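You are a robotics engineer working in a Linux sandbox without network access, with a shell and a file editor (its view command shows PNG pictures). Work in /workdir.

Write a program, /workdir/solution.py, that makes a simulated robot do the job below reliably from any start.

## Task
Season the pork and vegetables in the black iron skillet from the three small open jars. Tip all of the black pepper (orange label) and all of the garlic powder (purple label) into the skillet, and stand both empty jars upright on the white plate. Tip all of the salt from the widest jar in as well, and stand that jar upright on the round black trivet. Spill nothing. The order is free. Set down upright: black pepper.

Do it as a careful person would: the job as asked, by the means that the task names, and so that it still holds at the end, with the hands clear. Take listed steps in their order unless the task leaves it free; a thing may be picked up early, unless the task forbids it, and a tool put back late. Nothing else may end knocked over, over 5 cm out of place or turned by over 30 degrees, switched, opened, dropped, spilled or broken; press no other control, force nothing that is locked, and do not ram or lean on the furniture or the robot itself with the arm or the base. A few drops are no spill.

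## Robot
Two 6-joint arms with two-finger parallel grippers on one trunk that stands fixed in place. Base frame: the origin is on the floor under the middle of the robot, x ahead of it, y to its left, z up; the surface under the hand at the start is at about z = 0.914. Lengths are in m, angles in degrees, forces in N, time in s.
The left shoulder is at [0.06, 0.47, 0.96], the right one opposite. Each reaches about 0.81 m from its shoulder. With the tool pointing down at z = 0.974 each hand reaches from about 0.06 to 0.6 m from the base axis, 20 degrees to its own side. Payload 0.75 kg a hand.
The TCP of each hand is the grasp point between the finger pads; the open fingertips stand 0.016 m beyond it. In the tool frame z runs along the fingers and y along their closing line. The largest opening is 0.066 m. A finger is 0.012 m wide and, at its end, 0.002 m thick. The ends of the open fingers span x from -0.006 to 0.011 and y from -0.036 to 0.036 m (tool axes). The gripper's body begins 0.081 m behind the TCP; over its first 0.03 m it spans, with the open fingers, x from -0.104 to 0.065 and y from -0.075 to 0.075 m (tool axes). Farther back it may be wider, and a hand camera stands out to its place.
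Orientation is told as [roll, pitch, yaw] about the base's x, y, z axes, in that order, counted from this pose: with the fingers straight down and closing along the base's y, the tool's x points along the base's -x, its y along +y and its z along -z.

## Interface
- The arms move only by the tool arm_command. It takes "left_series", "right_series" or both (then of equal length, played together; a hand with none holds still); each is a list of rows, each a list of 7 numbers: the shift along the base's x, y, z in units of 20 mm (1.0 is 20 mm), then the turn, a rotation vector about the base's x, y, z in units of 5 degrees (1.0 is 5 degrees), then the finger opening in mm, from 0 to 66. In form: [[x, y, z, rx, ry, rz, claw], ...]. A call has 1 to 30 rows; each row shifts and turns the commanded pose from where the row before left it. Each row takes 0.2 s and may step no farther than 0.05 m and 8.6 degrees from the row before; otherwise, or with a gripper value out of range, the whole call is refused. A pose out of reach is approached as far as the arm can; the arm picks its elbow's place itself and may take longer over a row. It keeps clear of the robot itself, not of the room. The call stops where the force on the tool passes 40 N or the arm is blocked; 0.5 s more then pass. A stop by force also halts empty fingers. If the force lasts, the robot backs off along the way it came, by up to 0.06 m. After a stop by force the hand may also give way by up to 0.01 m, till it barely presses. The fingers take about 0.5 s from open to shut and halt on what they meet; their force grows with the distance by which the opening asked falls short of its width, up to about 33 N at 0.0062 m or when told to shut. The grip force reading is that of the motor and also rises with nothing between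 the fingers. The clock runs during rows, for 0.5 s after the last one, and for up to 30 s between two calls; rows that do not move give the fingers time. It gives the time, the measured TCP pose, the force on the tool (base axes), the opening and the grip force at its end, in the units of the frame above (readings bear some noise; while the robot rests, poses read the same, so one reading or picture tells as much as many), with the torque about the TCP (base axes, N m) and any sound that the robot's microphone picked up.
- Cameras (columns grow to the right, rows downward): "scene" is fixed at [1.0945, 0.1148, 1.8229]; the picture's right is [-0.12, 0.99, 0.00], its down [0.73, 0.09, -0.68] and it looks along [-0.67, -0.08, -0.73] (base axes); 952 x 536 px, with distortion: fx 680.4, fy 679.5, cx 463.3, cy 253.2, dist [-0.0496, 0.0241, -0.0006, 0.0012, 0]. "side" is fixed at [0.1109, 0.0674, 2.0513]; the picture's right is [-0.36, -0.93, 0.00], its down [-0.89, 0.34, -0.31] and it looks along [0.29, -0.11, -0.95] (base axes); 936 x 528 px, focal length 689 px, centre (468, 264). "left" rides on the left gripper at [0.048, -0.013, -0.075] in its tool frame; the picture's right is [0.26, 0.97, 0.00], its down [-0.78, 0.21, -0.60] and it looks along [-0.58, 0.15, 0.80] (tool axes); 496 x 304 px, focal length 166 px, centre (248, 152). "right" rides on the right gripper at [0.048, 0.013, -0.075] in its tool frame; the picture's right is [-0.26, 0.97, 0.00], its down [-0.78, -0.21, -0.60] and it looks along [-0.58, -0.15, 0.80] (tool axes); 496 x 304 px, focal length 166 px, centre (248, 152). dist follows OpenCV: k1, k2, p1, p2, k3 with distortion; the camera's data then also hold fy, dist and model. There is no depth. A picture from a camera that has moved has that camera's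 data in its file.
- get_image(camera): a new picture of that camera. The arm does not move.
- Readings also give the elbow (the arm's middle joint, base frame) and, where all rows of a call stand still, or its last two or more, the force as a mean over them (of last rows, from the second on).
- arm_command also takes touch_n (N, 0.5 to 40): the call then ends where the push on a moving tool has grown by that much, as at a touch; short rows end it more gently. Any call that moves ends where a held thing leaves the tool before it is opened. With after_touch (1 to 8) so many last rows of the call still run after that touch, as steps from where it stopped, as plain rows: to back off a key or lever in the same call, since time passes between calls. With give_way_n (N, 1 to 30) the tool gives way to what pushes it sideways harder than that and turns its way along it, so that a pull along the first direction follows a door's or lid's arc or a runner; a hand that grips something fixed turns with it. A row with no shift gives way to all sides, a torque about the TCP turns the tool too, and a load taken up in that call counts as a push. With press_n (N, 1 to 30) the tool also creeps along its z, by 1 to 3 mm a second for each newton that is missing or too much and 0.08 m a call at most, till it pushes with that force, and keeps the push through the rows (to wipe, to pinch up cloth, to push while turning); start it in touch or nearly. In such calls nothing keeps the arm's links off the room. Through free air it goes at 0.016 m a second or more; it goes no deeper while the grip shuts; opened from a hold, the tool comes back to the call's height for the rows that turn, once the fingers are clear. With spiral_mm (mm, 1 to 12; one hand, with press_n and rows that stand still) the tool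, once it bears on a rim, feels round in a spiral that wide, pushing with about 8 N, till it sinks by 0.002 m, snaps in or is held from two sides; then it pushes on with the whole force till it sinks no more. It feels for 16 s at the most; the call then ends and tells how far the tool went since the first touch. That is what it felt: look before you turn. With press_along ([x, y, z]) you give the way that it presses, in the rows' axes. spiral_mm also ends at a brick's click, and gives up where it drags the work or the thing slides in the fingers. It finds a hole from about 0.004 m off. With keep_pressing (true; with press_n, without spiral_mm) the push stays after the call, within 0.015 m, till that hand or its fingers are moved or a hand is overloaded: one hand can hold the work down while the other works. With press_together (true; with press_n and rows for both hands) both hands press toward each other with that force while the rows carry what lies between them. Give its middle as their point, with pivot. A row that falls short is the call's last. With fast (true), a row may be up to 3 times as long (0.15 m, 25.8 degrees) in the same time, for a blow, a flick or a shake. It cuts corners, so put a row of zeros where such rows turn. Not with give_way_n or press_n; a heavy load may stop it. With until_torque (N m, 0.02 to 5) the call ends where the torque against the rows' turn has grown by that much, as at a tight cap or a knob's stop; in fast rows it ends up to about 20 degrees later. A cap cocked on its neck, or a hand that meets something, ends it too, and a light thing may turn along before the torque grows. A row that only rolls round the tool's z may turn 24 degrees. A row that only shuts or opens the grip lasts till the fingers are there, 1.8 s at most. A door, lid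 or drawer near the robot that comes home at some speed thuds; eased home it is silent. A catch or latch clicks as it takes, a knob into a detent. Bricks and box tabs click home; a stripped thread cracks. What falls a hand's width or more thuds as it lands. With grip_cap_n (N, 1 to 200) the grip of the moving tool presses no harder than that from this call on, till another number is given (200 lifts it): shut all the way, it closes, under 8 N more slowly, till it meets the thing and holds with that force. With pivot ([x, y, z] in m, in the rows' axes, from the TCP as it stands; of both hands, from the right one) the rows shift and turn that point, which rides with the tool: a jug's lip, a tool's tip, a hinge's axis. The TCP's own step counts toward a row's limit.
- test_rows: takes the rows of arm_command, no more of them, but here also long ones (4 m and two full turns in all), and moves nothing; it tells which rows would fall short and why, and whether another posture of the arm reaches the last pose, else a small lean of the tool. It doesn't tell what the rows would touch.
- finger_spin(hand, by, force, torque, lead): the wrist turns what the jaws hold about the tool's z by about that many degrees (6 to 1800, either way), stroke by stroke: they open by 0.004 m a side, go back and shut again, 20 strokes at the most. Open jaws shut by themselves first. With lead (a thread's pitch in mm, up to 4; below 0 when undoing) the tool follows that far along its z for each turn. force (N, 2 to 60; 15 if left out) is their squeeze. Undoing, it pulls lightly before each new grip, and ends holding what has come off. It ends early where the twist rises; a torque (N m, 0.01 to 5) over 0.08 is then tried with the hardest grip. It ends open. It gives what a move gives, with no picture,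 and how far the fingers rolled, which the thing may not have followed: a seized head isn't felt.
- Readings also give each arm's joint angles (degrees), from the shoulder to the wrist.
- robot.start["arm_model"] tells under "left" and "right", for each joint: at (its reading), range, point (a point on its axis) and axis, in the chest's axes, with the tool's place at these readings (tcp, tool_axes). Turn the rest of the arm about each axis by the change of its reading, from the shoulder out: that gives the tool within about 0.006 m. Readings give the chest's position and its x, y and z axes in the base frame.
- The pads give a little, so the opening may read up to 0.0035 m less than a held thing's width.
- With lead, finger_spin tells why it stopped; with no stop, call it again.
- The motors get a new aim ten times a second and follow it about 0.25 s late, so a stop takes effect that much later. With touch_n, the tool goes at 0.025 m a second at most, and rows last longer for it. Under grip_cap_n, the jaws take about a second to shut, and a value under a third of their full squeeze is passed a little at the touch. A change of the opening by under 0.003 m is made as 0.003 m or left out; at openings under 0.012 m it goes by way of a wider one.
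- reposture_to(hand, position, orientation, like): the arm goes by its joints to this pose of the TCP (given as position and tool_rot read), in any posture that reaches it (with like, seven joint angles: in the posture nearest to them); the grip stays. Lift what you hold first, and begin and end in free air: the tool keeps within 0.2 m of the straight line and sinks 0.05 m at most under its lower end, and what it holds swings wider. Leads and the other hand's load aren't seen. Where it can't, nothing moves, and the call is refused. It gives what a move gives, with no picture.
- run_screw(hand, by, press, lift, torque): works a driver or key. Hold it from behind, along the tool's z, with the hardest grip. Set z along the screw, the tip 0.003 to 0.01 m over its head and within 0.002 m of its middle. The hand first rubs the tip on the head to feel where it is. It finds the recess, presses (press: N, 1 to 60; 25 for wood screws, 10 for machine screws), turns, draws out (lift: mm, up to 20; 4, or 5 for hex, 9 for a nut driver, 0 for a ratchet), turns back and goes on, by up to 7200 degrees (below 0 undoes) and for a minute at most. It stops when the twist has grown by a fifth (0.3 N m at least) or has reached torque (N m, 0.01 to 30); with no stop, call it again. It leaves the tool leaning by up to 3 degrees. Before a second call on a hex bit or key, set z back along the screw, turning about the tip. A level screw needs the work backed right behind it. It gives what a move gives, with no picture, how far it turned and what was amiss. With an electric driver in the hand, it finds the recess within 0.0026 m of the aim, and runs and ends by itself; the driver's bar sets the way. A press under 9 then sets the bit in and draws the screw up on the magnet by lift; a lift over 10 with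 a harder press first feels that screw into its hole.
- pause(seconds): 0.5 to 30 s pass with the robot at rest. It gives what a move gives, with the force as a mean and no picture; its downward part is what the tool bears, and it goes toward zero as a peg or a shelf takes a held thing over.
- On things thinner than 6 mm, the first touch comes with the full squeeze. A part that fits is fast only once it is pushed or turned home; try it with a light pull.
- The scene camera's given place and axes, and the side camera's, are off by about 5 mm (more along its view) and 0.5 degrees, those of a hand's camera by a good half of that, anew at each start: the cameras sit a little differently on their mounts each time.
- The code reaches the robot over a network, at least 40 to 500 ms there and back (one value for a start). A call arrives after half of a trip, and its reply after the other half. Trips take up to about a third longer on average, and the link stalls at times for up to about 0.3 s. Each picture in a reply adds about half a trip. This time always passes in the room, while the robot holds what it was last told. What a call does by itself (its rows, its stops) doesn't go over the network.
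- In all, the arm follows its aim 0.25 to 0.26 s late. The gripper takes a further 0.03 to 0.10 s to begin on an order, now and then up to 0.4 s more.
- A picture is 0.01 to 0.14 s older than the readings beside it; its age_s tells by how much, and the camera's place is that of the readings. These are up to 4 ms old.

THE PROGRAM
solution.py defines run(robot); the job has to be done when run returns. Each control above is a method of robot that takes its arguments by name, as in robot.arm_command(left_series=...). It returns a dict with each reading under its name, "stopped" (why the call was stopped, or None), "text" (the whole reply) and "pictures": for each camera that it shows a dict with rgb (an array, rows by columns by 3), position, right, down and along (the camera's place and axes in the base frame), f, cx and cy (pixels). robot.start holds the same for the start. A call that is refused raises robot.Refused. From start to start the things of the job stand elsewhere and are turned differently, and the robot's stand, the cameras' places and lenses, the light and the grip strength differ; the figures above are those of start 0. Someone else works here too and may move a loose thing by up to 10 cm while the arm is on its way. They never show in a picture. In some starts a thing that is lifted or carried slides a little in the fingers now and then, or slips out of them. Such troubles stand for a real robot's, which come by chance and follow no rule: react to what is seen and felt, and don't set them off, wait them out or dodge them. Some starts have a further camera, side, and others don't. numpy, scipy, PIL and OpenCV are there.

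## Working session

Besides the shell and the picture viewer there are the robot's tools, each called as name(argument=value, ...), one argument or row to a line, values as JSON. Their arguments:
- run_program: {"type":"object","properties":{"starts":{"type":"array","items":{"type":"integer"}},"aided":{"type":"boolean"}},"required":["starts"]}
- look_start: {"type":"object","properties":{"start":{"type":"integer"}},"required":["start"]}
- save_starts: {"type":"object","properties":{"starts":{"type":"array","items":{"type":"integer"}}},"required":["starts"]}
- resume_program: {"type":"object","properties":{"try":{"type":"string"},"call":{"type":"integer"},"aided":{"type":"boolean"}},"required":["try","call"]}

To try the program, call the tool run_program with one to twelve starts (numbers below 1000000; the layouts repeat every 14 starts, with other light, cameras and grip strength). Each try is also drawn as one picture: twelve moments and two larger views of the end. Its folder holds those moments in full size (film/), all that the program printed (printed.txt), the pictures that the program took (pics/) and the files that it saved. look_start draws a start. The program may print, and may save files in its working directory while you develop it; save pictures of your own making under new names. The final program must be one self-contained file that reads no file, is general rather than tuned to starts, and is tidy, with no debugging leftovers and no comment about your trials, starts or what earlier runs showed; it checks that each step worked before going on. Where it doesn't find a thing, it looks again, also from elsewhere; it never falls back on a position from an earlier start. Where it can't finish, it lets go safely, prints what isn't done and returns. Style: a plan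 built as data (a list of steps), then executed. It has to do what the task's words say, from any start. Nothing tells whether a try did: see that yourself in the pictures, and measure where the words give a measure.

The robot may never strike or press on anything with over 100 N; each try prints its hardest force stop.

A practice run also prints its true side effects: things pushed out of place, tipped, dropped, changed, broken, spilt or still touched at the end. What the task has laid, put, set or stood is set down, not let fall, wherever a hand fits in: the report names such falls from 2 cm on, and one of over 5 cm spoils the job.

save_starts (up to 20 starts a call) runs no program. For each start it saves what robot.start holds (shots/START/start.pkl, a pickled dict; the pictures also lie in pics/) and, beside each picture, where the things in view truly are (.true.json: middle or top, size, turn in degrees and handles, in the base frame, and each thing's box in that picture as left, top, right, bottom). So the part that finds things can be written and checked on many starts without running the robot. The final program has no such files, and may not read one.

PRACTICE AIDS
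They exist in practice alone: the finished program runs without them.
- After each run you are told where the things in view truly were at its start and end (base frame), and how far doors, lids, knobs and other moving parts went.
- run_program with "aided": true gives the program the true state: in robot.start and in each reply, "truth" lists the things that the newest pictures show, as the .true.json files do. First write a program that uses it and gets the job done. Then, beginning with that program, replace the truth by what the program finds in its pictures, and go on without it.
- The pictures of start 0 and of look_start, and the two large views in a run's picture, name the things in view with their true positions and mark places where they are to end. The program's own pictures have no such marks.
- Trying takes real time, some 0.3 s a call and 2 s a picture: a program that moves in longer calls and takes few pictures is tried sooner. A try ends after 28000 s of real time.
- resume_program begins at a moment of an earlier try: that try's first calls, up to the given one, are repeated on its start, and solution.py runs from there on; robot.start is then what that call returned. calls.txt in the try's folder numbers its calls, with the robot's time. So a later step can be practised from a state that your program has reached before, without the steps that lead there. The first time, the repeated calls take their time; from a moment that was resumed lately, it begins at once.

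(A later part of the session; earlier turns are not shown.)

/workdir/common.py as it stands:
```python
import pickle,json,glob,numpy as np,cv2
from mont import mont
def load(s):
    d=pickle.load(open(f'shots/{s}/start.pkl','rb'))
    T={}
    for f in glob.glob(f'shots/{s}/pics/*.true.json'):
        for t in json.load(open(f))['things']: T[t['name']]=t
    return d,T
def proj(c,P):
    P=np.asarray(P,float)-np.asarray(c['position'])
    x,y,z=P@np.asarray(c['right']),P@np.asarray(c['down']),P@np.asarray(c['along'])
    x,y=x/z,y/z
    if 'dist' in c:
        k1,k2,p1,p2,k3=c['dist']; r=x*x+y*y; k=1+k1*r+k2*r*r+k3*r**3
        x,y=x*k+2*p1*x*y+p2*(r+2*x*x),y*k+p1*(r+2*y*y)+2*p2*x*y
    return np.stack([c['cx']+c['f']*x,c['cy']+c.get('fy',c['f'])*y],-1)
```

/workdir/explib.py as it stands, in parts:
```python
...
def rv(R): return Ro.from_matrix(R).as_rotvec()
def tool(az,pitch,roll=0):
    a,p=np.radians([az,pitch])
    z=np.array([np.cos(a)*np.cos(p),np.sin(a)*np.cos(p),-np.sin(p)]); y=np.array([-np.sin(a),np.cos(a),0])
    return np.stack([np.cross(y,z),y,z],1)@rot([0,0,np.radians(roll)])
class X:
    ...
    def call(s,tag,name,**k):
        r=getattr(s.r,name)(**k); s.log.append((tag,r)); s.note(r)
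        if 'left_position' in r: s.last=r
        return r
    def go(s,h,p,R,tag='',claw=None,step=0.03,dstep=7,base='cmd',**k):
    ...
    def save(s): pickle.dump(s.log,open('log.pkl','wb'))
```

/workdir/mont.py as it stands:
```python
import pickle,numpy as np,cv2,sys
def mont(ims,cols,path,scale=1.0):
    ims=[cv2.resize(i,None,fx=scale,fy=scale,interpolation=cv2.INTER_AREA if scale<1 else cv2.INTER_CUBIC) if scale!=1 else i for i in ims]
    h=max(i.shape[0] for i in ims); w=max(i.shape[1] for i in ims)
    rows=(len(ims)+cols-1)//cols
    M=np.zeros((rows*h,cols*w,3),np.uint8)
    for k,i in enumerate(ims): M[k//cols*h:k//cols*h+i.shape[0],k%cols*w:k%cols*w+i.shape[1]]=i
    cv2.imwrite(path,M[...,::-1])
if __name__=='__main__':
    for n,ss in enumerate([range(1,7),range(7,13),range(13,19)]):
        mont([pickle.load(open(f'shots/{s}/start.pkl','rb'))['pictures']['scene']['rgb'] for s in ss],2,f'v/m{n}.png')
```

```bash
cd /workdir; ls runs/003_start5 runs/003_start5/pics | tr '\n' ' '; cut -c1-330 runs/003_start5/printed.txt; cat runs/003_start5/calls.txt | cut -c1-150 | head -8
```

```text
runs/003_start5: calls.txt film film.png log.pkl pics printed.txt solution.py  runs/003_start5/pics: 000_left.json 000_left.png 000_right.json 000_right.png 000_scene.json 000_scene.png 000_side.json 000_side.png 002_left.json 002_left.png 007_left.json 007_left.png 010_left.json 010_left.png 012_left.json 012_left.png 013_scene.json 013_scene.png 014_side.json 014_side.png 019_left.json 019_left.png 022_left.json 022_left.png 023_scene.json 023_scene.png 024_side.json 024_side.png <class 'list'> [{'name': 'coarse salt jar', 'centre': [0.612, -0.306, 0.954], 'size': [0.054, 0.054, 0.08], 'yaw': -109.0, 'tilt': 0, 'foot_top_z': [0.914, 0.994]}, {'name': 'iron skillet', 'centre':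 [0.573, -0.05, 0.945], 'size': [0.385, 0.26, 0.062], 'yaw': 0.0, 'tilt': 0, 'foot_top_z': [0.914, 0.976], 'handles': [[0.718, -0.0
top t 2.4 err mm [-33.   15.8  -1.9] deg [0.0584 0.2943 2.0517] F [-24.3, 5.5, -18.7] w 0.066 0.1 q [10.9, 29.4, 0.0, 25.2, 0.0, 125.7, 0.6] None []
t: 2.4
left_position: [0.495, 0.3868, 1.1661]
left_tool_rot: [0.0, 0.3, -10.2]
left_contact_force: [-24.3, 5.5, -18.7]
left_moment: [0.03, -0.3, 0.06]
left_width: 0.066
left_grasp_force: 0.1
left_joint angles: [10.9, 29.4, 0.0, 25.2, 0.0, 125.7, 0.6]
left_elbow: [0.256, 0.4323, 1.192]
left hand out of reach, approached as far as the arm can: row 8 (row 8: joint 5 at its end (1 is at the shoulder); short by 0.009 m and 0.0 degrees)
right_position: [0.3004, -0.4696, 1.1586]
right_tool_rot: [0.1, 0.4, -0.1]
right_contact_force: [-1.7, 0.8, -2.0]
right_moment: [-0.11, -0.31, -0.07]
right_width: 0.066
right_grasp_force: 0.1
right_joint angles: [0.0, -19.2, 0.0, 90.7, 0.1, 109.0, 0.1]
right_elbow: [0.017, -0.47, 1.263]
left joints allow a turn about the tool's z of: [170.0, -170.0]
chest position: [0.0001, -0.0, 0.96]
chest axes: [[1.0, 0.0, 0.0], [0.0, 1.0, 0.0], [0.0, 0.0, 1.0]]
taken dict_keys(['stopped', 'text', 'taken', 'truth', 'pictures'])
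still t 4.4 err mm [-32.3  14.7  -1.9] deg [0.0195 0.0981 2.0518] F [-21.1, 4.9, -16.4] w 0.066 0.0 q [10.9, 29.8, 0.0, 24.5, 0.0, 125.9, 0.6] None []
still t 5.6 err mm [-32.2  14.6  -1.8] deg [0.0196 0.0981 1.9518] F [-19.5, 5.3, -15.7] w 0.066 0.0 q [10.9, 29.8, 0.0, 24.4, 0.0, 125.9, 0.6] None []
a t 8.3 err mm [-31.111   14.3117 -16.    ] deg [-0.9326  2.0084  1.2692] F [16.6, -2.3, 3.1] w 0.066 0.1 q [11.1, -4.4, 0.0, 108.3, 1.8, 22.9, -0.6] None []
b t 10.6 err mm [-33.5665  13.9675 -11.6   ] deg [-1.1338  1.5364  1.2012] F [15.0, -4.8, 0.7] w 0.066 0.1 q [11.1, -4.9, 0.0, 120.5, 4.4, 10.7, -3.2] None []
c t 12.9 err mm [-34.7665  15.4675   0.9   ] deg [-1.3079 -0.1604  1.3451] F [3.7, 1.7, 7.5] w 0.066 0.1 q [11.0, -2.7, 0.0, 124.9, 15.0, 2.4, -13.9] None []
up t 17.2 err mm [-31.0665  12.8675 -21.5   ] deg [-1.0478  2.0302  1.1072] F [1.0, 1.1, -9.8] w 0.066 0.0 q [11.2, -9.0, 0.0, 108.5, 1.8, 27.3, -0.5] None []
r t 20.8 err mm [-35.6665  15.4675  -7.3   ] deg [-1.7208  1.1455  0.9422] F [-13.4, 2.6, -8.8] w 0.066 0.2 q [10.5, -6.8, 0.0, 99.0, 2.8, 43.7, -86.2] None []
d t 24.4 err mm [-34.9665  16.0675  -7.2   ] deg [-1.3016  1.8709  1.3213] F [-9.8, 2.2, -7.3] w 0.066 0.1 q [10.6, -6.3, 0.0, 98.0, 1.9, 44.9, -170.4] None []
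e t 26.9 err mm [-35.7388  16.2896   1.    ] deg [-0.9769  1.3895  1.2912] F [1.8, 0.1, 7.8] w 0.066 0.0 q [10.8, -2.8, 0.0, 108.2, 1.9, 30.7, -171.0] None []
{'stopped': None, 'text': 'every row is in reach', 'every row is in reach': '', 'truth': [{'name': 'coarse salt jar', 'centre': [0.612, -0.306, 0.954], 'size': [0.054, 0.054, 0.08], 'yaw': -109.0, 'tilt': 0, 'foot_top_z': [0.914, 0.994]}, {'name': 'iron skillet', 'centre': [0.573, -0.05, 0.945], 'size': [0.385, 0.26, 0.062], 'ya
1 2.4 s arm_command
2 3.0 s get_image
3 4.4 s arm_command
4 5.6 s arm_command
5 8.3 s arm_command
6 8.8 s get_image
7 10.6 s arm_command
8 11.1 s get_image
```

View /workdir/runs/003_start5/film.png

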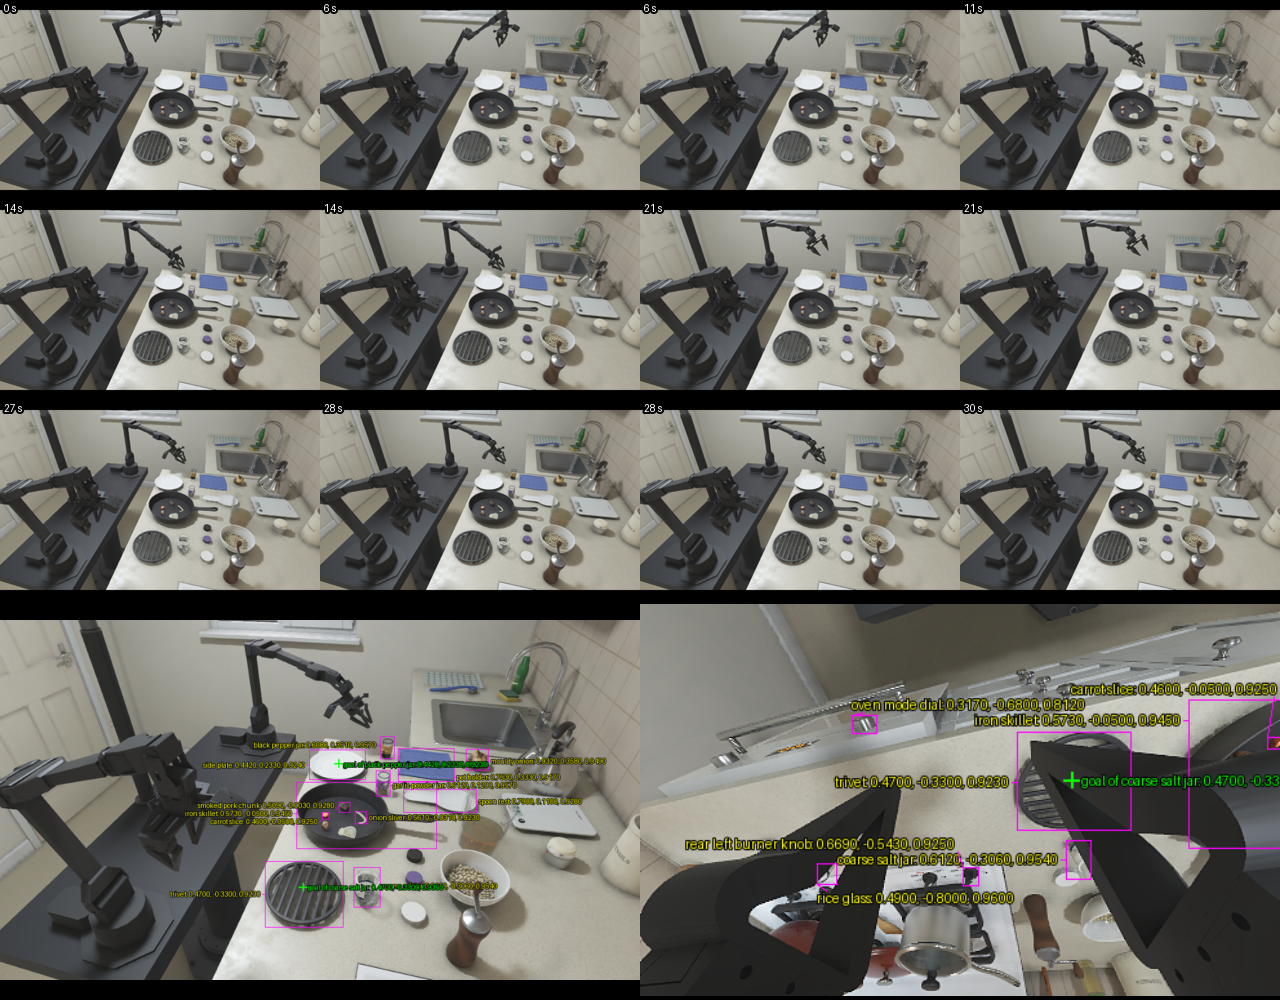

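```bash
cd /workdir; cat > sh.py <<'E'
import sys,cv2
from mont import mont
# sh.py dir cols scale names...
d,cols,sc=sys.argv[1],int(sys.argv[2]),float(sys.argv[3])
import glob
ims=[]
for n in sys.argv[4:]:
    for f in sorted(glob.glob(f'{d}/{n}.png')):
        i=cv2.imread(f)[...,::-1].copy(); cv2.putText(i,f.split('/')[-1][:-4],(4,14),0,0.45,(255,255,0),1); ims.append(i)
mont(ims,cols,'v/s.png',sc)
E
python3 sh.py runs/003_start5/pics 3 1.25 002_left 007_left 010_left 012_left 019_left 022_left
python3 - <<'E'
import cv2,numpy as np
from mont import mont
a=[cv2.imread(f'/workdir/runs/003_start5/pics/{n}.png')[...,::-1] for n in('013_scene','023_scene','014_side','024_side')]
mont([a[0][30:280,400:700],a[1][30:280,400:700],cv2.resize(a[2],None,fx=.5,fy=.5),cv2.resize(a[3],None,fx=.5,fy=.5)],2,'/workdir/v/t.png',1.7)
E
```

```text
(no output)
```

View /workdir/v/s.png

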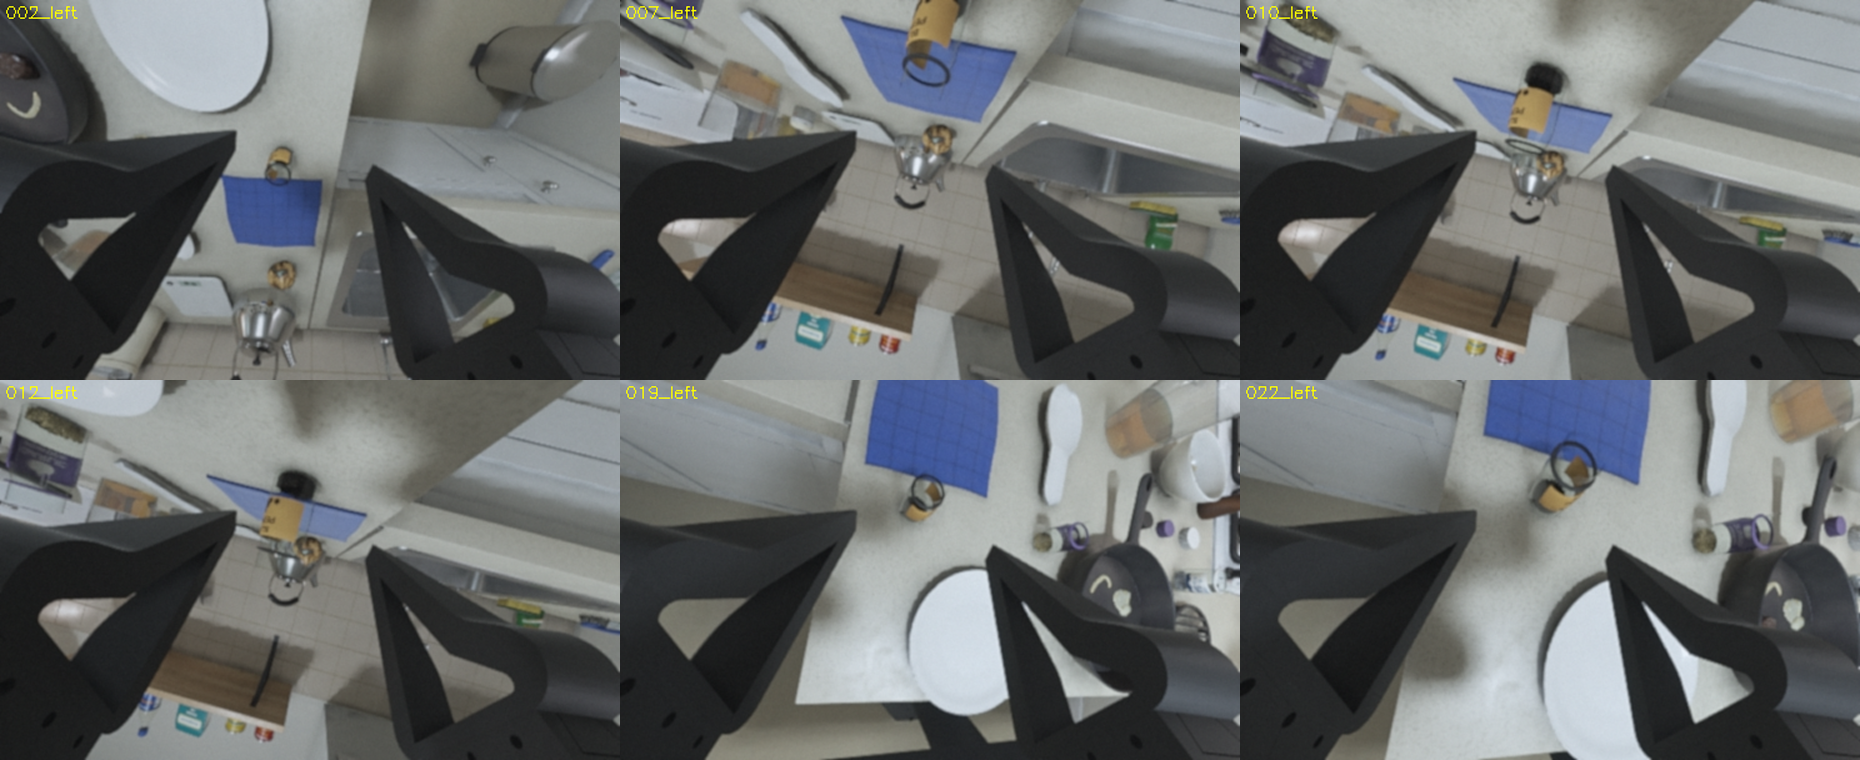

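View /workdir/v/t.png

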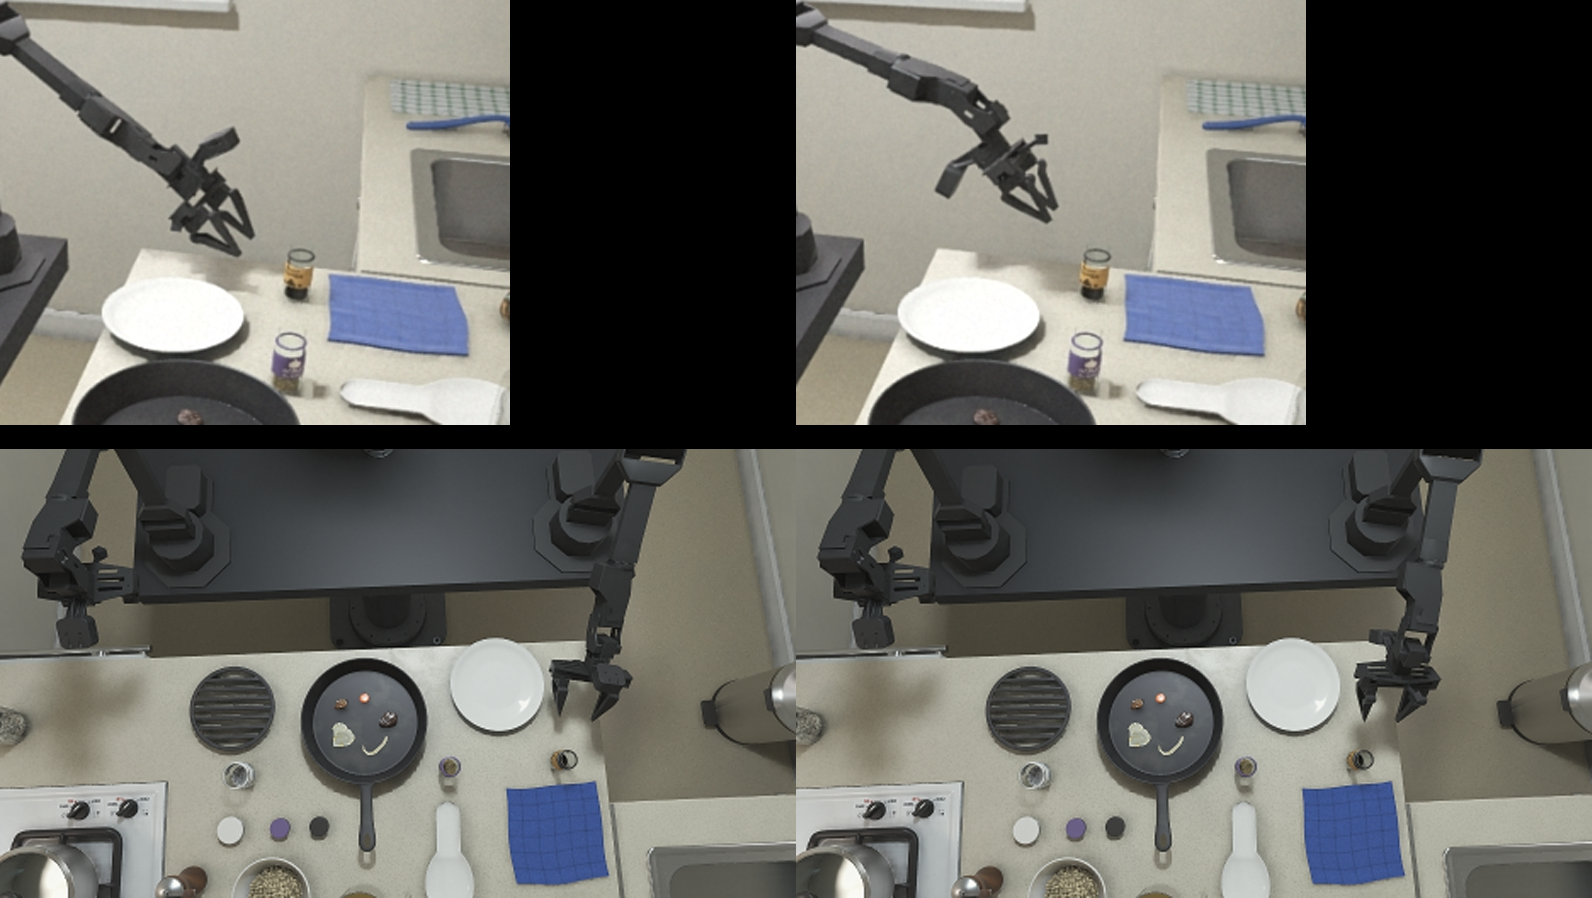

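```bash
cd /workdir; cat >> common.py <<'E'
np.set_printoptions(precision=4,suppress=True,linewidth=200)
def circ(c,r,z,n=90):
    a=np.linspace(0,2*np.pi,n,endpoint=False)
    return np.stack([c[0]+r*np.cos(a),c[1]+r*np.sin(a),np.full(n,z)],1)
def draw(im,c,P,col,sc=1,closed=True):
    z=(P-np.asarray(c['position']))@np.asarray(c['along'])
    uv=(proj(c,P)+0.5)*sc-0.5
    for (u,v),zz in zip(uv,z):
        if zz>0.01 and abs(u)<5000 and abs(v)<5000: cv2.circle(im,(int(round(u)),int(round(v))),0 if sc<3 else 1,col,-1)
def loadlog(d):
    L=pickle.load(open(d+'/log.pkl','rb')); T={}
    for tag,r in L:
        for t in r.get('truth',[]): T.setdefault(t['name'],t)
    return L,T
def overlay(c,T,sc):
    im=cv2.resize(c['rgb'],None,fx=sc,fy=sc,interpolation=cv2.INTER_CUBIC)
    for n,t in T.items():
        p=t['centre']
        if 'jar' in n:
            for z in t['foot_top_z']: draw(im,c,circ(p,t['size'][0]/2,z,30),(255,0,0),sc)
        if n=='side plate': draw(im,c,circ(p,0.1,0.934),(255,0,0),sc)
        if n=='trivet': draw(im,c,circ(p,0.09,0.932),(255,0,0),sc)
        if n=='iron skillet': draw(im,c,circ([p[0]-0.0625,p[1]],0.13,0.964),(255,0,0),sc)
    return im
E
python3 - <<'E'
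from common import *
L,T=loadlog('runs/003_start5')
ims=[]
for tag,r in L:
    if 'left' in r['pictures'] and tag in('top','b','d','e'): ims.append(overlay(r['pictures']['left'],T,2)); print(tag,{k:v for k,v in r['pictures']['left'].items() if k!='rgb'})
mont(ims,2,'v/s.png',0.9)
E
```

```text
top {'position': array([0.446 , 0.3825, 1.2403]), 'right': array([-0.0797,  0.9969,  0.0018]), 'down': array([0.803 , 0.0631, 0.5926]), 'along': array([ 0.5906,  0.0487, -0.8054]), 'f': 166.2, 'cx': 248.0, 'cy': 152.0, 'age_s': 0.047}
b {'position': array([0.4261, 0.3831, 1.0202]), 'right': array([ 0.0355,  0.9724, -0.2303]), 'down': array([0.0241, 0.2295, 0.973 ]), 'along': array([ 0.999 , -0.0401, -0.0154]), 'f': 166.2, 'cx': 248.0, 'cy': 152.0, 'age_s': 0.027}
d {'position': array([0.5005, 0.4064, 1.1953]), 'right': array([ 0.1283, -0.9423,  0.3093]), 'down': array([-0.9867, -0.1527, -0.0555]), 'along': array([ 0.0995, -0.2981, -0.9493]), 'f': 166.2, 'cx': 248.0, 'cy': 152.0, 'age_s': 0.044}
e {'position': array([0.509 , 0.4044, 1.1223]), 'right': array([ 0.1256, -0.9425,  0.3096]), 'down': array([-0.9862, -0.1527, -0.0648]), 'along': array([ 0.1084, -0.2971, -0.9487]), 'f': 166.2, 'cx': 248.0, 'cy': 152.0, 'age_s': 0.035}
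```

View /workdir/v/s.png

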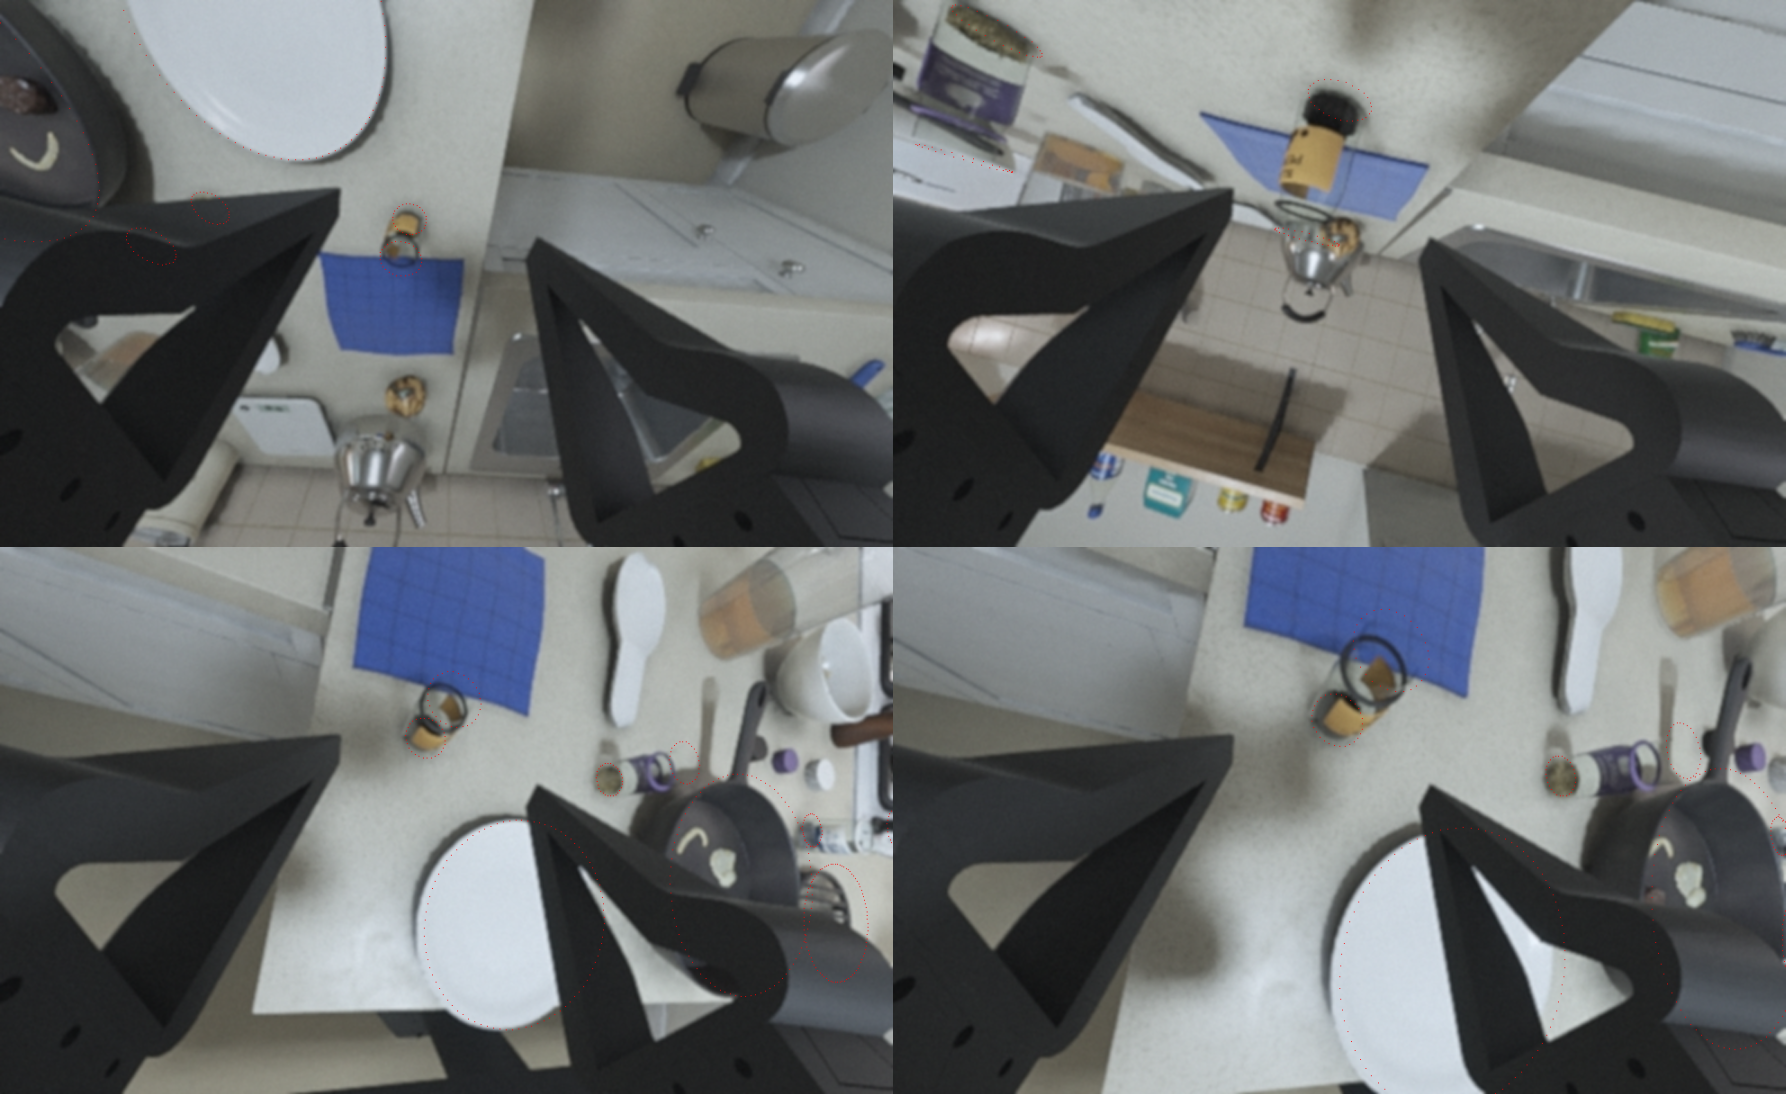

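```bash
cd /workdir; cat > kin.py <<'E'
class Kin:
    def __init__(s,start,h):
        m=start['arm_model'][h]; k=[0,1,3,4,5,6]
        s.at=np.radians(m['at'])[k]; s.lim=np.radians(m['range'])[k]
        c=np.array(start['chest position'])
        s.pt=np.array(m['point'])[k]+c; s.ax=np.array(m['axis'])[k]; s.ax/=np.linalg.norm(s.ax,axis=1)[:,None]
        s.p=np.array(m['tcp'])+c; s.R=Ro.from_matrix(np.array(m['tool_axes']).T).as_matrix()
    def fk(s,q,jac=False):
        R=np.eye(3); t=np.zeros(3); A=[];P=[]
        for a,p,d in zip(s.ax,s.pt,q-s.at):
            A.append(R@a); P.append(R@p+t)
            r=cv2.Rodrigues(a*d)[0]; t=t+R@(p-r@p); R=R@r
        p=R@s.p+t
        if jac:
            A=np.array(A); P=np.array(P)
            return p,R@s.R,np.vstack([np.cross(A,p-P).T,A.T])
        return p,R@s.R
    def ik(s,p,R,q):
        q=np.array(q,float)
        for i in range(60):
            a,B,J=s.fk(q,True); e=np.r_[p-a,rv(R@B.T)]
            if np.abs(e).max()<1e-5: break
            d=np.linalg.solve(J.T@J+1e-5*np.eye(6),J.T@e); q+=d*min(1,0.4/np.abs(d).max())
        return q,np.abs(e).max()
def joints(r,h): return np.radians(r[h+'_joint angles'])[[0,1,3,4,5,6]]
E
cat > exp2.py <<'E'
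def run(robot):
    x=X(robot); rng=np.random.default_rng(0); D=[]
    try:
      for h,sg in(('left',1),('right',-1)):
        K=Kin(robot.start,h)
        p=np.array([0.55,0.35*sg,1.1]); R=tool(-13*sg,45)
        x.go(h,p,R,'a')
        for i in range(22):
            sc=[0.04,0.01,0.004][i%3]
            if i%3==0: pp=p+rng.uniform(-1,1,3)*[0.08,0.1,0.04]; RR=tool(np.degrees(np.arctan2(pp[1]-0.47*sg,pp[0]-0.06))+rng.uniform(-8,8),rng.uniform(42,55),rng.uniform(-60,60))
            else: pp=pp+rng.uniform(-1,1,3)*sc*2
            r=x.go(h,pp,RR,'m'); D.append((h,pp,RR,r))
            if i%6==0: r=x.call('p','pause',seconds=2); D.append((h,pp,RR,r))
    finally: x.save(); pickle.dump(D,open('D.pkl','wb'))
E
cat explib.py kin.py exp2.py > solution.py
```

```text
(no output)
```

run_program(
  starts=[3,4],
)

```text
start 3: the program ran to its end; ended at 83 s after 54 calls; force stops 0; side effects: none; picture: runs/004_start3/film.png
truly, at the start (base frame, m): coarse salt jar middle [0.651, -0.351, 0.954], turned 149.0 degrees; iron skillet middle [0.623, -0.05, 0.945], turned 0.0 degrees; trivet middle [0.5, -0.31, 0.923], turned -90.0 degrees; garlic powder jar middle [0.659, 0.227, 0.957], turned 180.0 degrees; side plate middle [0.499, 0.216, 0.924], turned 84.0 degrees; black pepper jar middle [0.65, 0.345, 0.957], turned -80.0 degrees; oven mode dial middle [0.367, -0.68, 0.812], turned to 0.0 degrees (shut 0.0, open 270.0)
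truly, at the end (base frame, m): coarse salt jar middle [0.651, -0.351, 0.954], turned 149.0 degrees; iron skillet middle [0.623, -0.05, 0.945], turned 0.0 degrees; trivet middle [0.5, -0.31, 0.923], turned -90.0 degrees; garlic powder jar middle [0.659, 0.227, 0.957], turned 180.0 degrees; side plate middle [0.499, 0.216, 0.924], turned 84.0 degrees; black pepper jar middle [0.65, 0.345, 0.957], turned -80.0 degrees; coarse salt cap middle [0.77, -0.33, 0.922], turned -90.0 degrees; garlic powder cap middle [0.77, -0.23, 0.922], turned -90.0 degrees; onion piece middle [0.571, -0.104, 0.925], turned -83.0 degrees; onion piece middle [0.589, -0.096, 0.922], turned -90.0 degrees; smoked pork chunk middle [0.521, -0.101, 0.928], turned -90.0 degrees; black pepper cap middle [0.77, -0.15, 0.922], turned -90.0 degrees; pepper mill crank middle [0.865, -0.394, 1.047], turned to 0.0 degrees (shut 0.0, open 360.0); pepper mill middle [0.865, -0.405, 0.974], turned -90.0 degrees; carrot slice middle [0.51, -0.05, 0.925], turned -90.0 degrees; onion sliver middle [0.611, -0.031, 0.923], turned -90.0 degrees
truly, parts that move: oven mode dial turns from 0 (shut) to 270 (open) degrees: 0 at the start, 0 to 0 on the way, 0 at the end; rear left burner knob turns from 0 (shut) to 150 (open) degrees: 0 at the start, 0 to 0 on the way, 0 at the end; pepper mill crank turns from 0 (shut) to 360 (open) degrees: 0 at the start, 0 to 0 on the way, 0 at the end; top drawer slides from 0 (shut) to 475 (open) mm: 0 at the start, 0 to 0 on the way, 0 at the end; front left burner knob turns from 0 (shut) to 150 (open) degrees: 0 at the start, 0 to 0 on the way, 0 at the end
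t 55.9 err mm [-1.6722  1.8483 -5.2283] deg [0.4455 0.8765 0.3901] F [-17.8, -3.9, -11.5] w 0.066 0.1 q [14.9, 14.3, 0.0, 65.2, -5.2, 64.6, -42.7] None []
m t 59.4 err mm [  0.4554   2.1363 -14.9708] deg [0.0638 1.6866 0.4034] F [-9.9, -2.3, -10.6] w 0.066 0.0 q [14.8, 14.3, 0.0, 63.1, -5.1, 67.5, -43.1] None []
m t 60.2 err mm [  1.1597   2.0945 -10.5376] deg [0.0718 1.4751 0.3315] F [12.4, 3.8, 9.7] w 0.066 0.0 q [14.2, 14.3, 0.0, 63.2, -4.8, 67.2, -43.6] None []
m t 62.6 err mm [ 1.2011  1.0261 -9.9644] deg [-0.3648  1.1033  0.2723] F [12.6, 1.9, 6.1] w 0.066 0.0 q [7.9, 14.4, 0.0, 79.7, -3.9, 46.9, 12.3] None []
m t 63.5 err mm [-3.5874 -0.5929 -5.5012] deg [-0.2244  0.8918 -0.0009] F [-17.9, -3.3, -3.6] w 0.066 0.1 q [7.9, 15.8, 0.0, 78.4, -4.1, 46.5, 12.6] None []
m t 64.3 err mm [-1.7937 -2.2829 -6.4253] deg [-0.2315  0.7926 -0.2011] F [-16.5, -2.7, -7.3] w 0.066 0.1 q [8.3, 15.9, 0.0, 78.2, -4.6, 46.6, 13.5] None []
m t 66.6 err mm [-2.1524 -2.5809 -6.0089] deg [ 0.2624  0.6527 -0.0776] F [-20.4, -2.7, -9.2] w 0.066 0.0 q [8.7, 18.6, 0.0, 64.9, 1.8, 60.2, -45.1] None []
m t 70.1 err mm [-0.0128 -2.2792 -7.9316] deg [0.2692 1.0646 0.2974] F [11.1, 1.3, 6.4] w 0.066 0.0 q [10.7, 18.8, 0.0, 68.3, 0.9, 56.9, -43.3] None []
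m t 70.9 err mm [-2.9761  0.2746 -5.1085] deg [0.2601 0.6537 0.3224] F [-20.1, -3.0, -9.7] w 0.066 0.0 q [10.8, 19.2, 0.0, 66.4, 0.8, 58.1, -43.2] None []
m t 73.5 err mm [ 1.6073 -1.9092 -9.3904] deg [-0.4206  1.5338 -0.1303] F [14.6, 1.4, 3.5] w 0.066 0.0 q [11.2, -12.3, 0.0, 114.4, 4.6, 35.3, 17.7] None []
m t 74.4 err mm [-4.1448  0.3181 -1.7815] deg [-0.1712  0.205  -0.0295] F [-12.9, -0.3, -6.4] w 0.066 0.2 q [8.3, -11.8, 0.0, 110.1, 7.6, 37.9, 13.3] None []
m t 75.2 err mm [ 2.2038  0.4258 -4.1579] deg [-0.0991  0.7059 -0.0919] F [9.6, 2.3, 6.2] w 0.066 0.0 q [7.9, -11.7, 0.0, 110.5, 8.2, 38.1, 12.7] None []
m t 77.0 err mm [-3.5159 -2.8925 -1.8553] deg [-0.5791  0.3821 -0.4079] F [-14.0, -7.7, -8.9] w 0.066 0.1 q [24.9, 6.1, 0.0, 81.6, -4.6, 48.6, 49.6] None []
m t 80.5 err mm [-4.8682 -0.3207 -3.5271] deg [-0.7651  0.7349 -0.4091] F [-15.6, -7.2, -5.7] w 0.066 0.1 q [24.5, 9.1, 0.0, 78.9, -4.2, 48.7, 49.0] None []
m t 81.4 err mm [-3.8869 -0.4758 -4.4505] deg [-0.8387  0.7802 -0.3598] F [-15.9, -6.3, -6.2] w 0.066 0.1 q [23.6, 10.5, 0.0, 78.2, -3.4, 48.0, 47.8] None []
m t 82.6 err mm [-2.9157 -0.7671 -5.4312] deg [-0.2847 -0.0089 -0.3566] F [-20.4, -6.2, -11.6] w 0.066 0.0 q [16.6, 21.6, 0.0, 58.2, 5.4, 64.8, 20.2] None []

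start 4: the program ran to its end; ended at 102 s after 54 calls; force stops 0; side effects: none; picture: runs/004_start4/film.png
truly, at the start (base frame, m): coarse salt jar middle [0.608, -0.2, 0.954], turned 32.0 degrees; iron skillet middle [0.623, 0.0, 0.945], turned 0.0 degrees; trivet middle [0.546, -0.358, 0.923], turned -171.0 degrees; garlic powder jar middle [0.653, 0.185, 0.957], turned 59.0 degrees; side plate middle [0.505, 0.26, 0.924], turned -90.0 degrees; black pepper jar middle [0.661, 0.302, 0.957], turned -105.0 degrees; oven mode dial middle [0.367, -0.63, 0.812], turned to 0.0 degrees (shut 0.0, open 270.0); rice glass middle [0.54, -0.75, 0.96], turned -90.0 degrees
truly, at the end (base frame, m): coarse salt jar middle [0.608, -0.2, 0.954], turned 32.0 degrees; iron skillet middle [0.623, 0.0, 0.945], turned 0.0 degrees; trivet middle [0.546, -0.358, 0.923], turned -171.0 degrees; garlic powder jar middle [0.653, 0.185, 0.957], turned 59.0 degrees; side plate middle [0.505, 0.26, 0.924], turned -90.0 degrees; black pepper jar middle [0.661, 0.302, 0.957], turned -105.0 degrees; coarse salt cap middle [0.77, -0.28, 0.922], turned -90.0 degrees; garlic powder cap middle [0.77, -0.18, 0.922], turned -90.0 degrees; pepper mill crank middle [0.865, -0.344, 1.047], turned to 0.0 degrees (shut 0.0, open 360.0); pepper mill middle [0.865, -0.355, 0.974], turned -90.0 degrees; rear left burner knob middle [0.719, -0.493, 0.925], turned to 0.0 degrees (shut 0.0, open 150.0); onion piece middle [0.571, -0.054, 0.925], turned -83.0 degrees; onion piece middle [0.589, -0.046, 0.922], turned -90.0 degrees; black pepper cap middle [0.77, -0.1, 0.922], turned -90.0 degrees; smoked pork chunk middle [0.521, -0.051, 0.928], turned -90.0 degrees;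 top drawer middle [0.628, -0.249, 0.784], slid to 0.0 (shut 0.0, open 0.475)
truly, parts that move: oven mode dial turns from 0 (shut) to 270 (open) degrees: 0 at the start, 0 to 0 on the way, 0 at the end; rear left burner knob turns from 0 (shut) to 150 (open) degrees: 0 at the start, 0 to 0 on the way, 0 at the end; pepper mill crank turns from 0 (shut) to 360 (open) degrees: 0 at the start, 0 to 0 on the way, 0 at the end; top drawer slides from 0 (shut) to 475 (open) mm: 0 at the start, 0 to 0 on the way, 0 at the end; front left burner knob turns from 0 (shut) to 150 (open) degrees: 0 at the start, 0 to 0 on the way, 0 at the end
.6722  2.3483 -7.4283] deg [0.4954 0.7486 0.2537] F [-10.7, -2.7, -4.8] w 0.0661 0.1 q [15.0, 14.4, 0.0, 65.6, -5.3, 64.0, -42.4] None []
m t 72.9 err mm [  2.2554   2.4363 -14.5708] deg [0.0392 1.18   0.2225] F [-8.0, -1.7, -8.3] w 0.0661 0.0 q [14.8, 14.4, 0.0, 63.2, -5.3, 66.9, -42.9] None []
m t 74.1 err mm [  3.0597   2.2945 -12.1376] deg [0.08   1.2636 0.2592] F [13.1, 4.2, 8.1] w 0.0661 0.0 q [14.3, 14.4, 0.0, 63.5, -4.9, 66.6, -43.5] None []
m t 76.9 err mm [  1.0011   2.3261 -12.4644] deg [-0.5818  1.3211  0.2825] F [12.7, 3.0, 5.0] w 0.0661 0.2 q [8.1, 14.5, 0.0, 79.9, -4.4, 46.9, 12.6] None []
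m t 78.1 err mm [-3.7874  0.5071 -6.0012] deg [-0.3187  0.699   0.0347] F [-16.0, -1.6, -3.8] w 0.0661 0.1 q [8.1, 15.7, 0.0, 78.7, -4.4, 46.1, 13.0] None []
m t 79.3 err mm [-1.9937 -1.0829 -7.1253] deg [-0.335  0.5   -0.066] F [-14.4, -2.9, -4.6] w 0.0661 0.1 q [8.5, 15.8, 0.0, 78.5, -5.0, 46.1, 13.8] None []
m t 82.0 err mm [-1.5524 -1.2809 -5.4089] deg [ 0.2582  0.4472 -0.1657] F [-19.0, -4.1, -8.3] w 0.0661 0.1 q [8.9, 18.7, 0.0, 64.8, 1.7, 60.0, -44.8] None []
m t 86.2 err mm [ 0.2872 -0.8792 -6.9316] deg [0.137  1.0378 0.3525] F [7.0, 0.6, 4.8] w 0.0661 0.1 q [10.9, 18.9, 0.0, 68.0, 0.5, 57.1, -43.0] None []
m t 87.4 err mm [-2.4761  1.0746 -5.6085] deg [0.1288 0.6264 0.2776] F [-17.7, -3.6, -8.2] w 0.0661 0.0 q [10.9, 19.3, 0.0, 66.3, 0.4, 58.0, -42.9] None []
m t 90.4 err mm [  2.7073  -0.9092 -10.8904] deg [-0.6567  1.2901 -0.0587] F [13.6, 1.8, 2.9] w 0.0661 0.0 q [11.5, -12.1, 0.0, 114.5, 4.1, 34.8, 18.0] None []
m t 91.6 err mm [-3.3448 -0.5819 -3.6815] deg [-0.3323 -0.0596  0.006 ] F [-10.8, -0.3, -6.0] w 0.0661 0.1 q [8.1, -11.7, 0.0, 110.5, 7.8, 37.3, 12.8] None []
m t 92.9 err mm [ 2.4038 -0.3742 -6.2579] deg [-0.3061  0.5594 -0.0194] F [8.9, 2.5, 3.4] w 0.0661 0.0 q [7.8, -11.6, 0.0, 110.9, 8.3, 37.4, 12.3] None []
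m t 95.1 err mm [-0.9159 -1.1925 -6.2553] deg [-0.395   0.0294 -0.5055] F [-13.4, -6.9, -8.1] w 0.0661 0.1 q [25.1, 6.6, 0.0, 82.0, -4.8, 47.4, 50.0] None []
m t 99.2 err mm [-3.2682  1.8793 -5.6271] deg [-0.4332  0.2905 -0.5064] F [-14.0, -5.4, -6.7] w 0.0661 0.0 q [24.8, 9.3, 0.0, 79.3, -4.6, 47.5, 49.7] None []
m t 100.4 err mm [-3.4869  1.3242 -6.0505] deg [-0.5982  0.5135 -0.558 ] F [-13.5, -5.2, -5.4] w 0.0661 0.0 q [23.9, 10.5, 0.0, 78.6, -3.8, 47.3, 48.5] None []
m t 102.0 err mm [-0.9157  1.5329 -5.5312] deg [-0.268   0.0897 -0.3564] F [-18.6, -5.6, -8.3] w 0.0661 0.0 q [16.9, 22.4, 0.0, 56.9, 5.3, 65.4, 20.5] None []
```

```bash
cd /workdir; cat > an2.py <<'E'
exec(open('explib.py').read()); exec(open('kin.py').read())
import sys
for d in sys.argv[1:]:
    D=pickle.load(open(d+'/D.pkl','rb')); st=pickle.load(open(d+'/log.pkl','rb'))[0][1]
    for h in('left','right'):
        K=Kin(st,h); rows=[]; prev=None
        for hh,p,R,r in D:
            if hh!=h: continue
            q=joints(r,h); qc,_=K.ik(p,R,q)
            pm=np.array(r[h+'_position']); fe=(K.fk(q)[0]-pm)*1000
            if prev is not None: rows.append(np.r_[np.degrees(qc-prev),np.degrees(qc-q),fe])
            prev=qc
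        rows=np.array(rows)
        print(d,h,'fk err',rows[:,12:].mean(0),rows[:,12:].std(0))
        for j in range(6):
            a=rows[rows[:,j]>1.5,6+j]; b=rows[rows[:,j]<-1.5,6+j]
            print('  j',j,'lag+ %.2f±%.2f  lag- %.2f±%.2f'%(a.mean(),a.std(),b.mean(),b.std()))
        if d==sys.argv[1] and h=='left':
            for r in rows: print(' '.join('%6.1f/%5.2f'%(r[j],r[6+j]) for j in range(6)))
E
python3 an2.py runs/004_start3 runs/004_start4
```

```text
runs/004_start3 left fk err [0.1249 0.3094 0.1371] [0.1677 0.2779 0.3636]
  j 0 lag+ 0.13±0.32  lag- -0.19±0.28
  j 1 lag+ 0.68±0.10  lag- -1.55±0.24
  j 2 lag+ -0.55±0.35  lag- -1.83±0.25
  j 3 lag+ 0.89±0.56  lag- -0.10±0.76
  j 4 lag+ 0.79±0.37  lag- 0.37±0.10
  j 5 lag+ -0.04±0.91  lag- 0.05±0.73
  -0.0/ 0.37   -0.0/-0.07    0.0/-1.00    0.0/-1.12   -0.0/ 0.24   -0.0/ 1.06
  -1.4/ 0.11    0.3/ 0.15   -0.8/-1.18    1.0/-0.92    0.7/ 0.40   -1.7/ 0.88
  -0.9/ 0.22    1.2/ 0.16   -0.2/-1.16    0.8/-1.09   -0.9/-0.17   -1.4/ 1.11
   6.5/ 0.20   10.8/ 0.55  -28.3/-2.10   -5.5/-0.28   17.4/ 1.35   53.8/ 0.60
   0.7/ 0.20   -2.6/-1.92    7.7/-0.78   -0.3/-0.37   -5.2/ 0.46    0.4/ 0.46
  -0.1/ 0.15   -1.5/-1.83    1.9/-0.90    0.1/-0.22   -0.4/ 0.70   -0.1/ 0.37
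  -2.5/-0.24  -10.5/-1.50    8.8/-1.10  -11.3/-0.19   -0.2/ 0.89    5.0/ 0.25
   0.0/-0.14    0.0/-1.30   -0.0/-1.30   -0.0/-0.09    0.0/ 0.89    0.0/ 0.25
   0.3/ 0.22    1.4/ 0.08    0.9/-0.88   -0.4/-0.25   -2.2/ 0.44    0.6/ 0.49
  -0.2/ 0.02    0.6/ 0.59   -0.3/-1.24    0.1/-0.13   -0.4/ 0.47   -0.2/ 0.31
 -14.1/-0.46  -11.1/-1.53   12.7/-0.36   10.0/ 0.97   -3.6/ 0.43   23.8/-0.53
   1.0/ 0.02    0.8/-0.77   -0.1/-0.45   -0.8/ 0.61   -0.7/ 0.22    1.2/-0.37
   0.6/-0.10    1.3/ 0.56   -2.0/-1.47   -0.5/ 0.73    0.7/ 0.79    0.7/-0.53
  -0.1/-0.49  -12.0/-1.21   13.7/-0.12    2.9/ 1.53    2.4/ 0.47   26.6/-1.06
   0.0/-0.49    0.0/-1.11    0.0/-0.32    0.0/ 1.33   -0.0/ 0.17   -0.0/-1.06
   2.8/-0.24   -0.9/-1.03    1.3/ 0.10   -1.9/ 1.00   -0.5/-0.38    3.3/-1.00
   0.7/-0.17    0.9/ 0.01    0.4/-0.20   -0.4/ 1.05   -1.4/-0.46    0.7/-0.96
  12.3/-0.08   12.1/ 0.78   -1.5/-1.95   -3.9/ 0.28  -18.0/ 0.42  -67.7/-0.79
  -2.0/-0.35   -3.0/-1.57    4.8/-0.19    2.3/ 0.17   -1.7/ 0.18   -3.2/-0.54
   0.0/-0.23   -1.4/-1.31    0.4/-0.60   -0.0/-0.06    1.1/ 0.84    0.0/-0.40
 -16.3/ 0.28    0.8/-0.02   -8.8/-1.62    1.2/-1.09   12.2/ 0.43  -40.6/ 0.66
  -0.0/ 0.58   -0.0/-0.02    0.0/-1.52    0.0/-1.19    0.0/ 0.33   -0.0/ 1.46
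   0.1/ 0.67    3.4/ 0.72   -6.1/-2.04   -0.1/-1.42    2.7/ 0.91    0.2/ 1.66
  -0.1/ 0.60    0.0/ 0.53   -0.9/-1.82    0.0/-1.38    0.9/ 0.89   -0.1/ 1.60
   8.6/ 0.62   -6.2/-1.27    9.9/-0.39  -11.8/-1.32   -9.4/ 0.31   48.6/ 1.48
runs/004_start3 right fk err [0.0981 0.1419 0.2354] [0.1556 0.341  0.3611]
  j 0 lag+ 0.05±0.25  lag- -0.15±0.12
  j 1 lag+ 0.43±0.32  lag- -1.94±0.50
  j 2 lag+ 0.13±0.23  lag- -1.10±0.57
  j 3 lag+ 0.12±0.41  lag- 0.40±0.58
  j 4 lag+ 0.30±0.51  lag- -0.37±0.19
  j 5 lag+ -0.05±0.57  lag- -0.08±0.44
runs/004_start4 left fk err [-0.0126  0.0186 -0.1401] [0.1758 0.2041 0.3382]
  j 0 lag+ 0.11±0.27  lag- -0.08±0.17
  j 1 lag+ 0.62±0.06  lag- -1.45±0.20
  j 2 lag+ -0.63±0.28  lag- -1.59±0.40
  j 3 lag+ 0.55±0.46  lag- -0.12±0.61
  j 4 lag+ 0.63±0.35  lag- 0.44±0.22
  j 5 lag+ 0.11±0.67  lag- 0.12±0.58
runs/004_start4 right fk err [-0.0557  0.0766 -0.0566] [0.1943 0.3423 0.3179]
  j 0 lag+ -0.05±0.22  lag- -0.22±0.16
  j 1 lag+ 0.24±0.19  lag- -2.03±0.44
  j 2 lag+ -0.08±0.15  lag- -1.27±0.12
  j 3 lag+ 0.23±0.39  lag- 0.54±0.62
  j 4 lag+ 0.73±0.18  lag- -0.10±0.15
  j 5 lag+ -0.21±0.53  lag- -0.13±0.27
```

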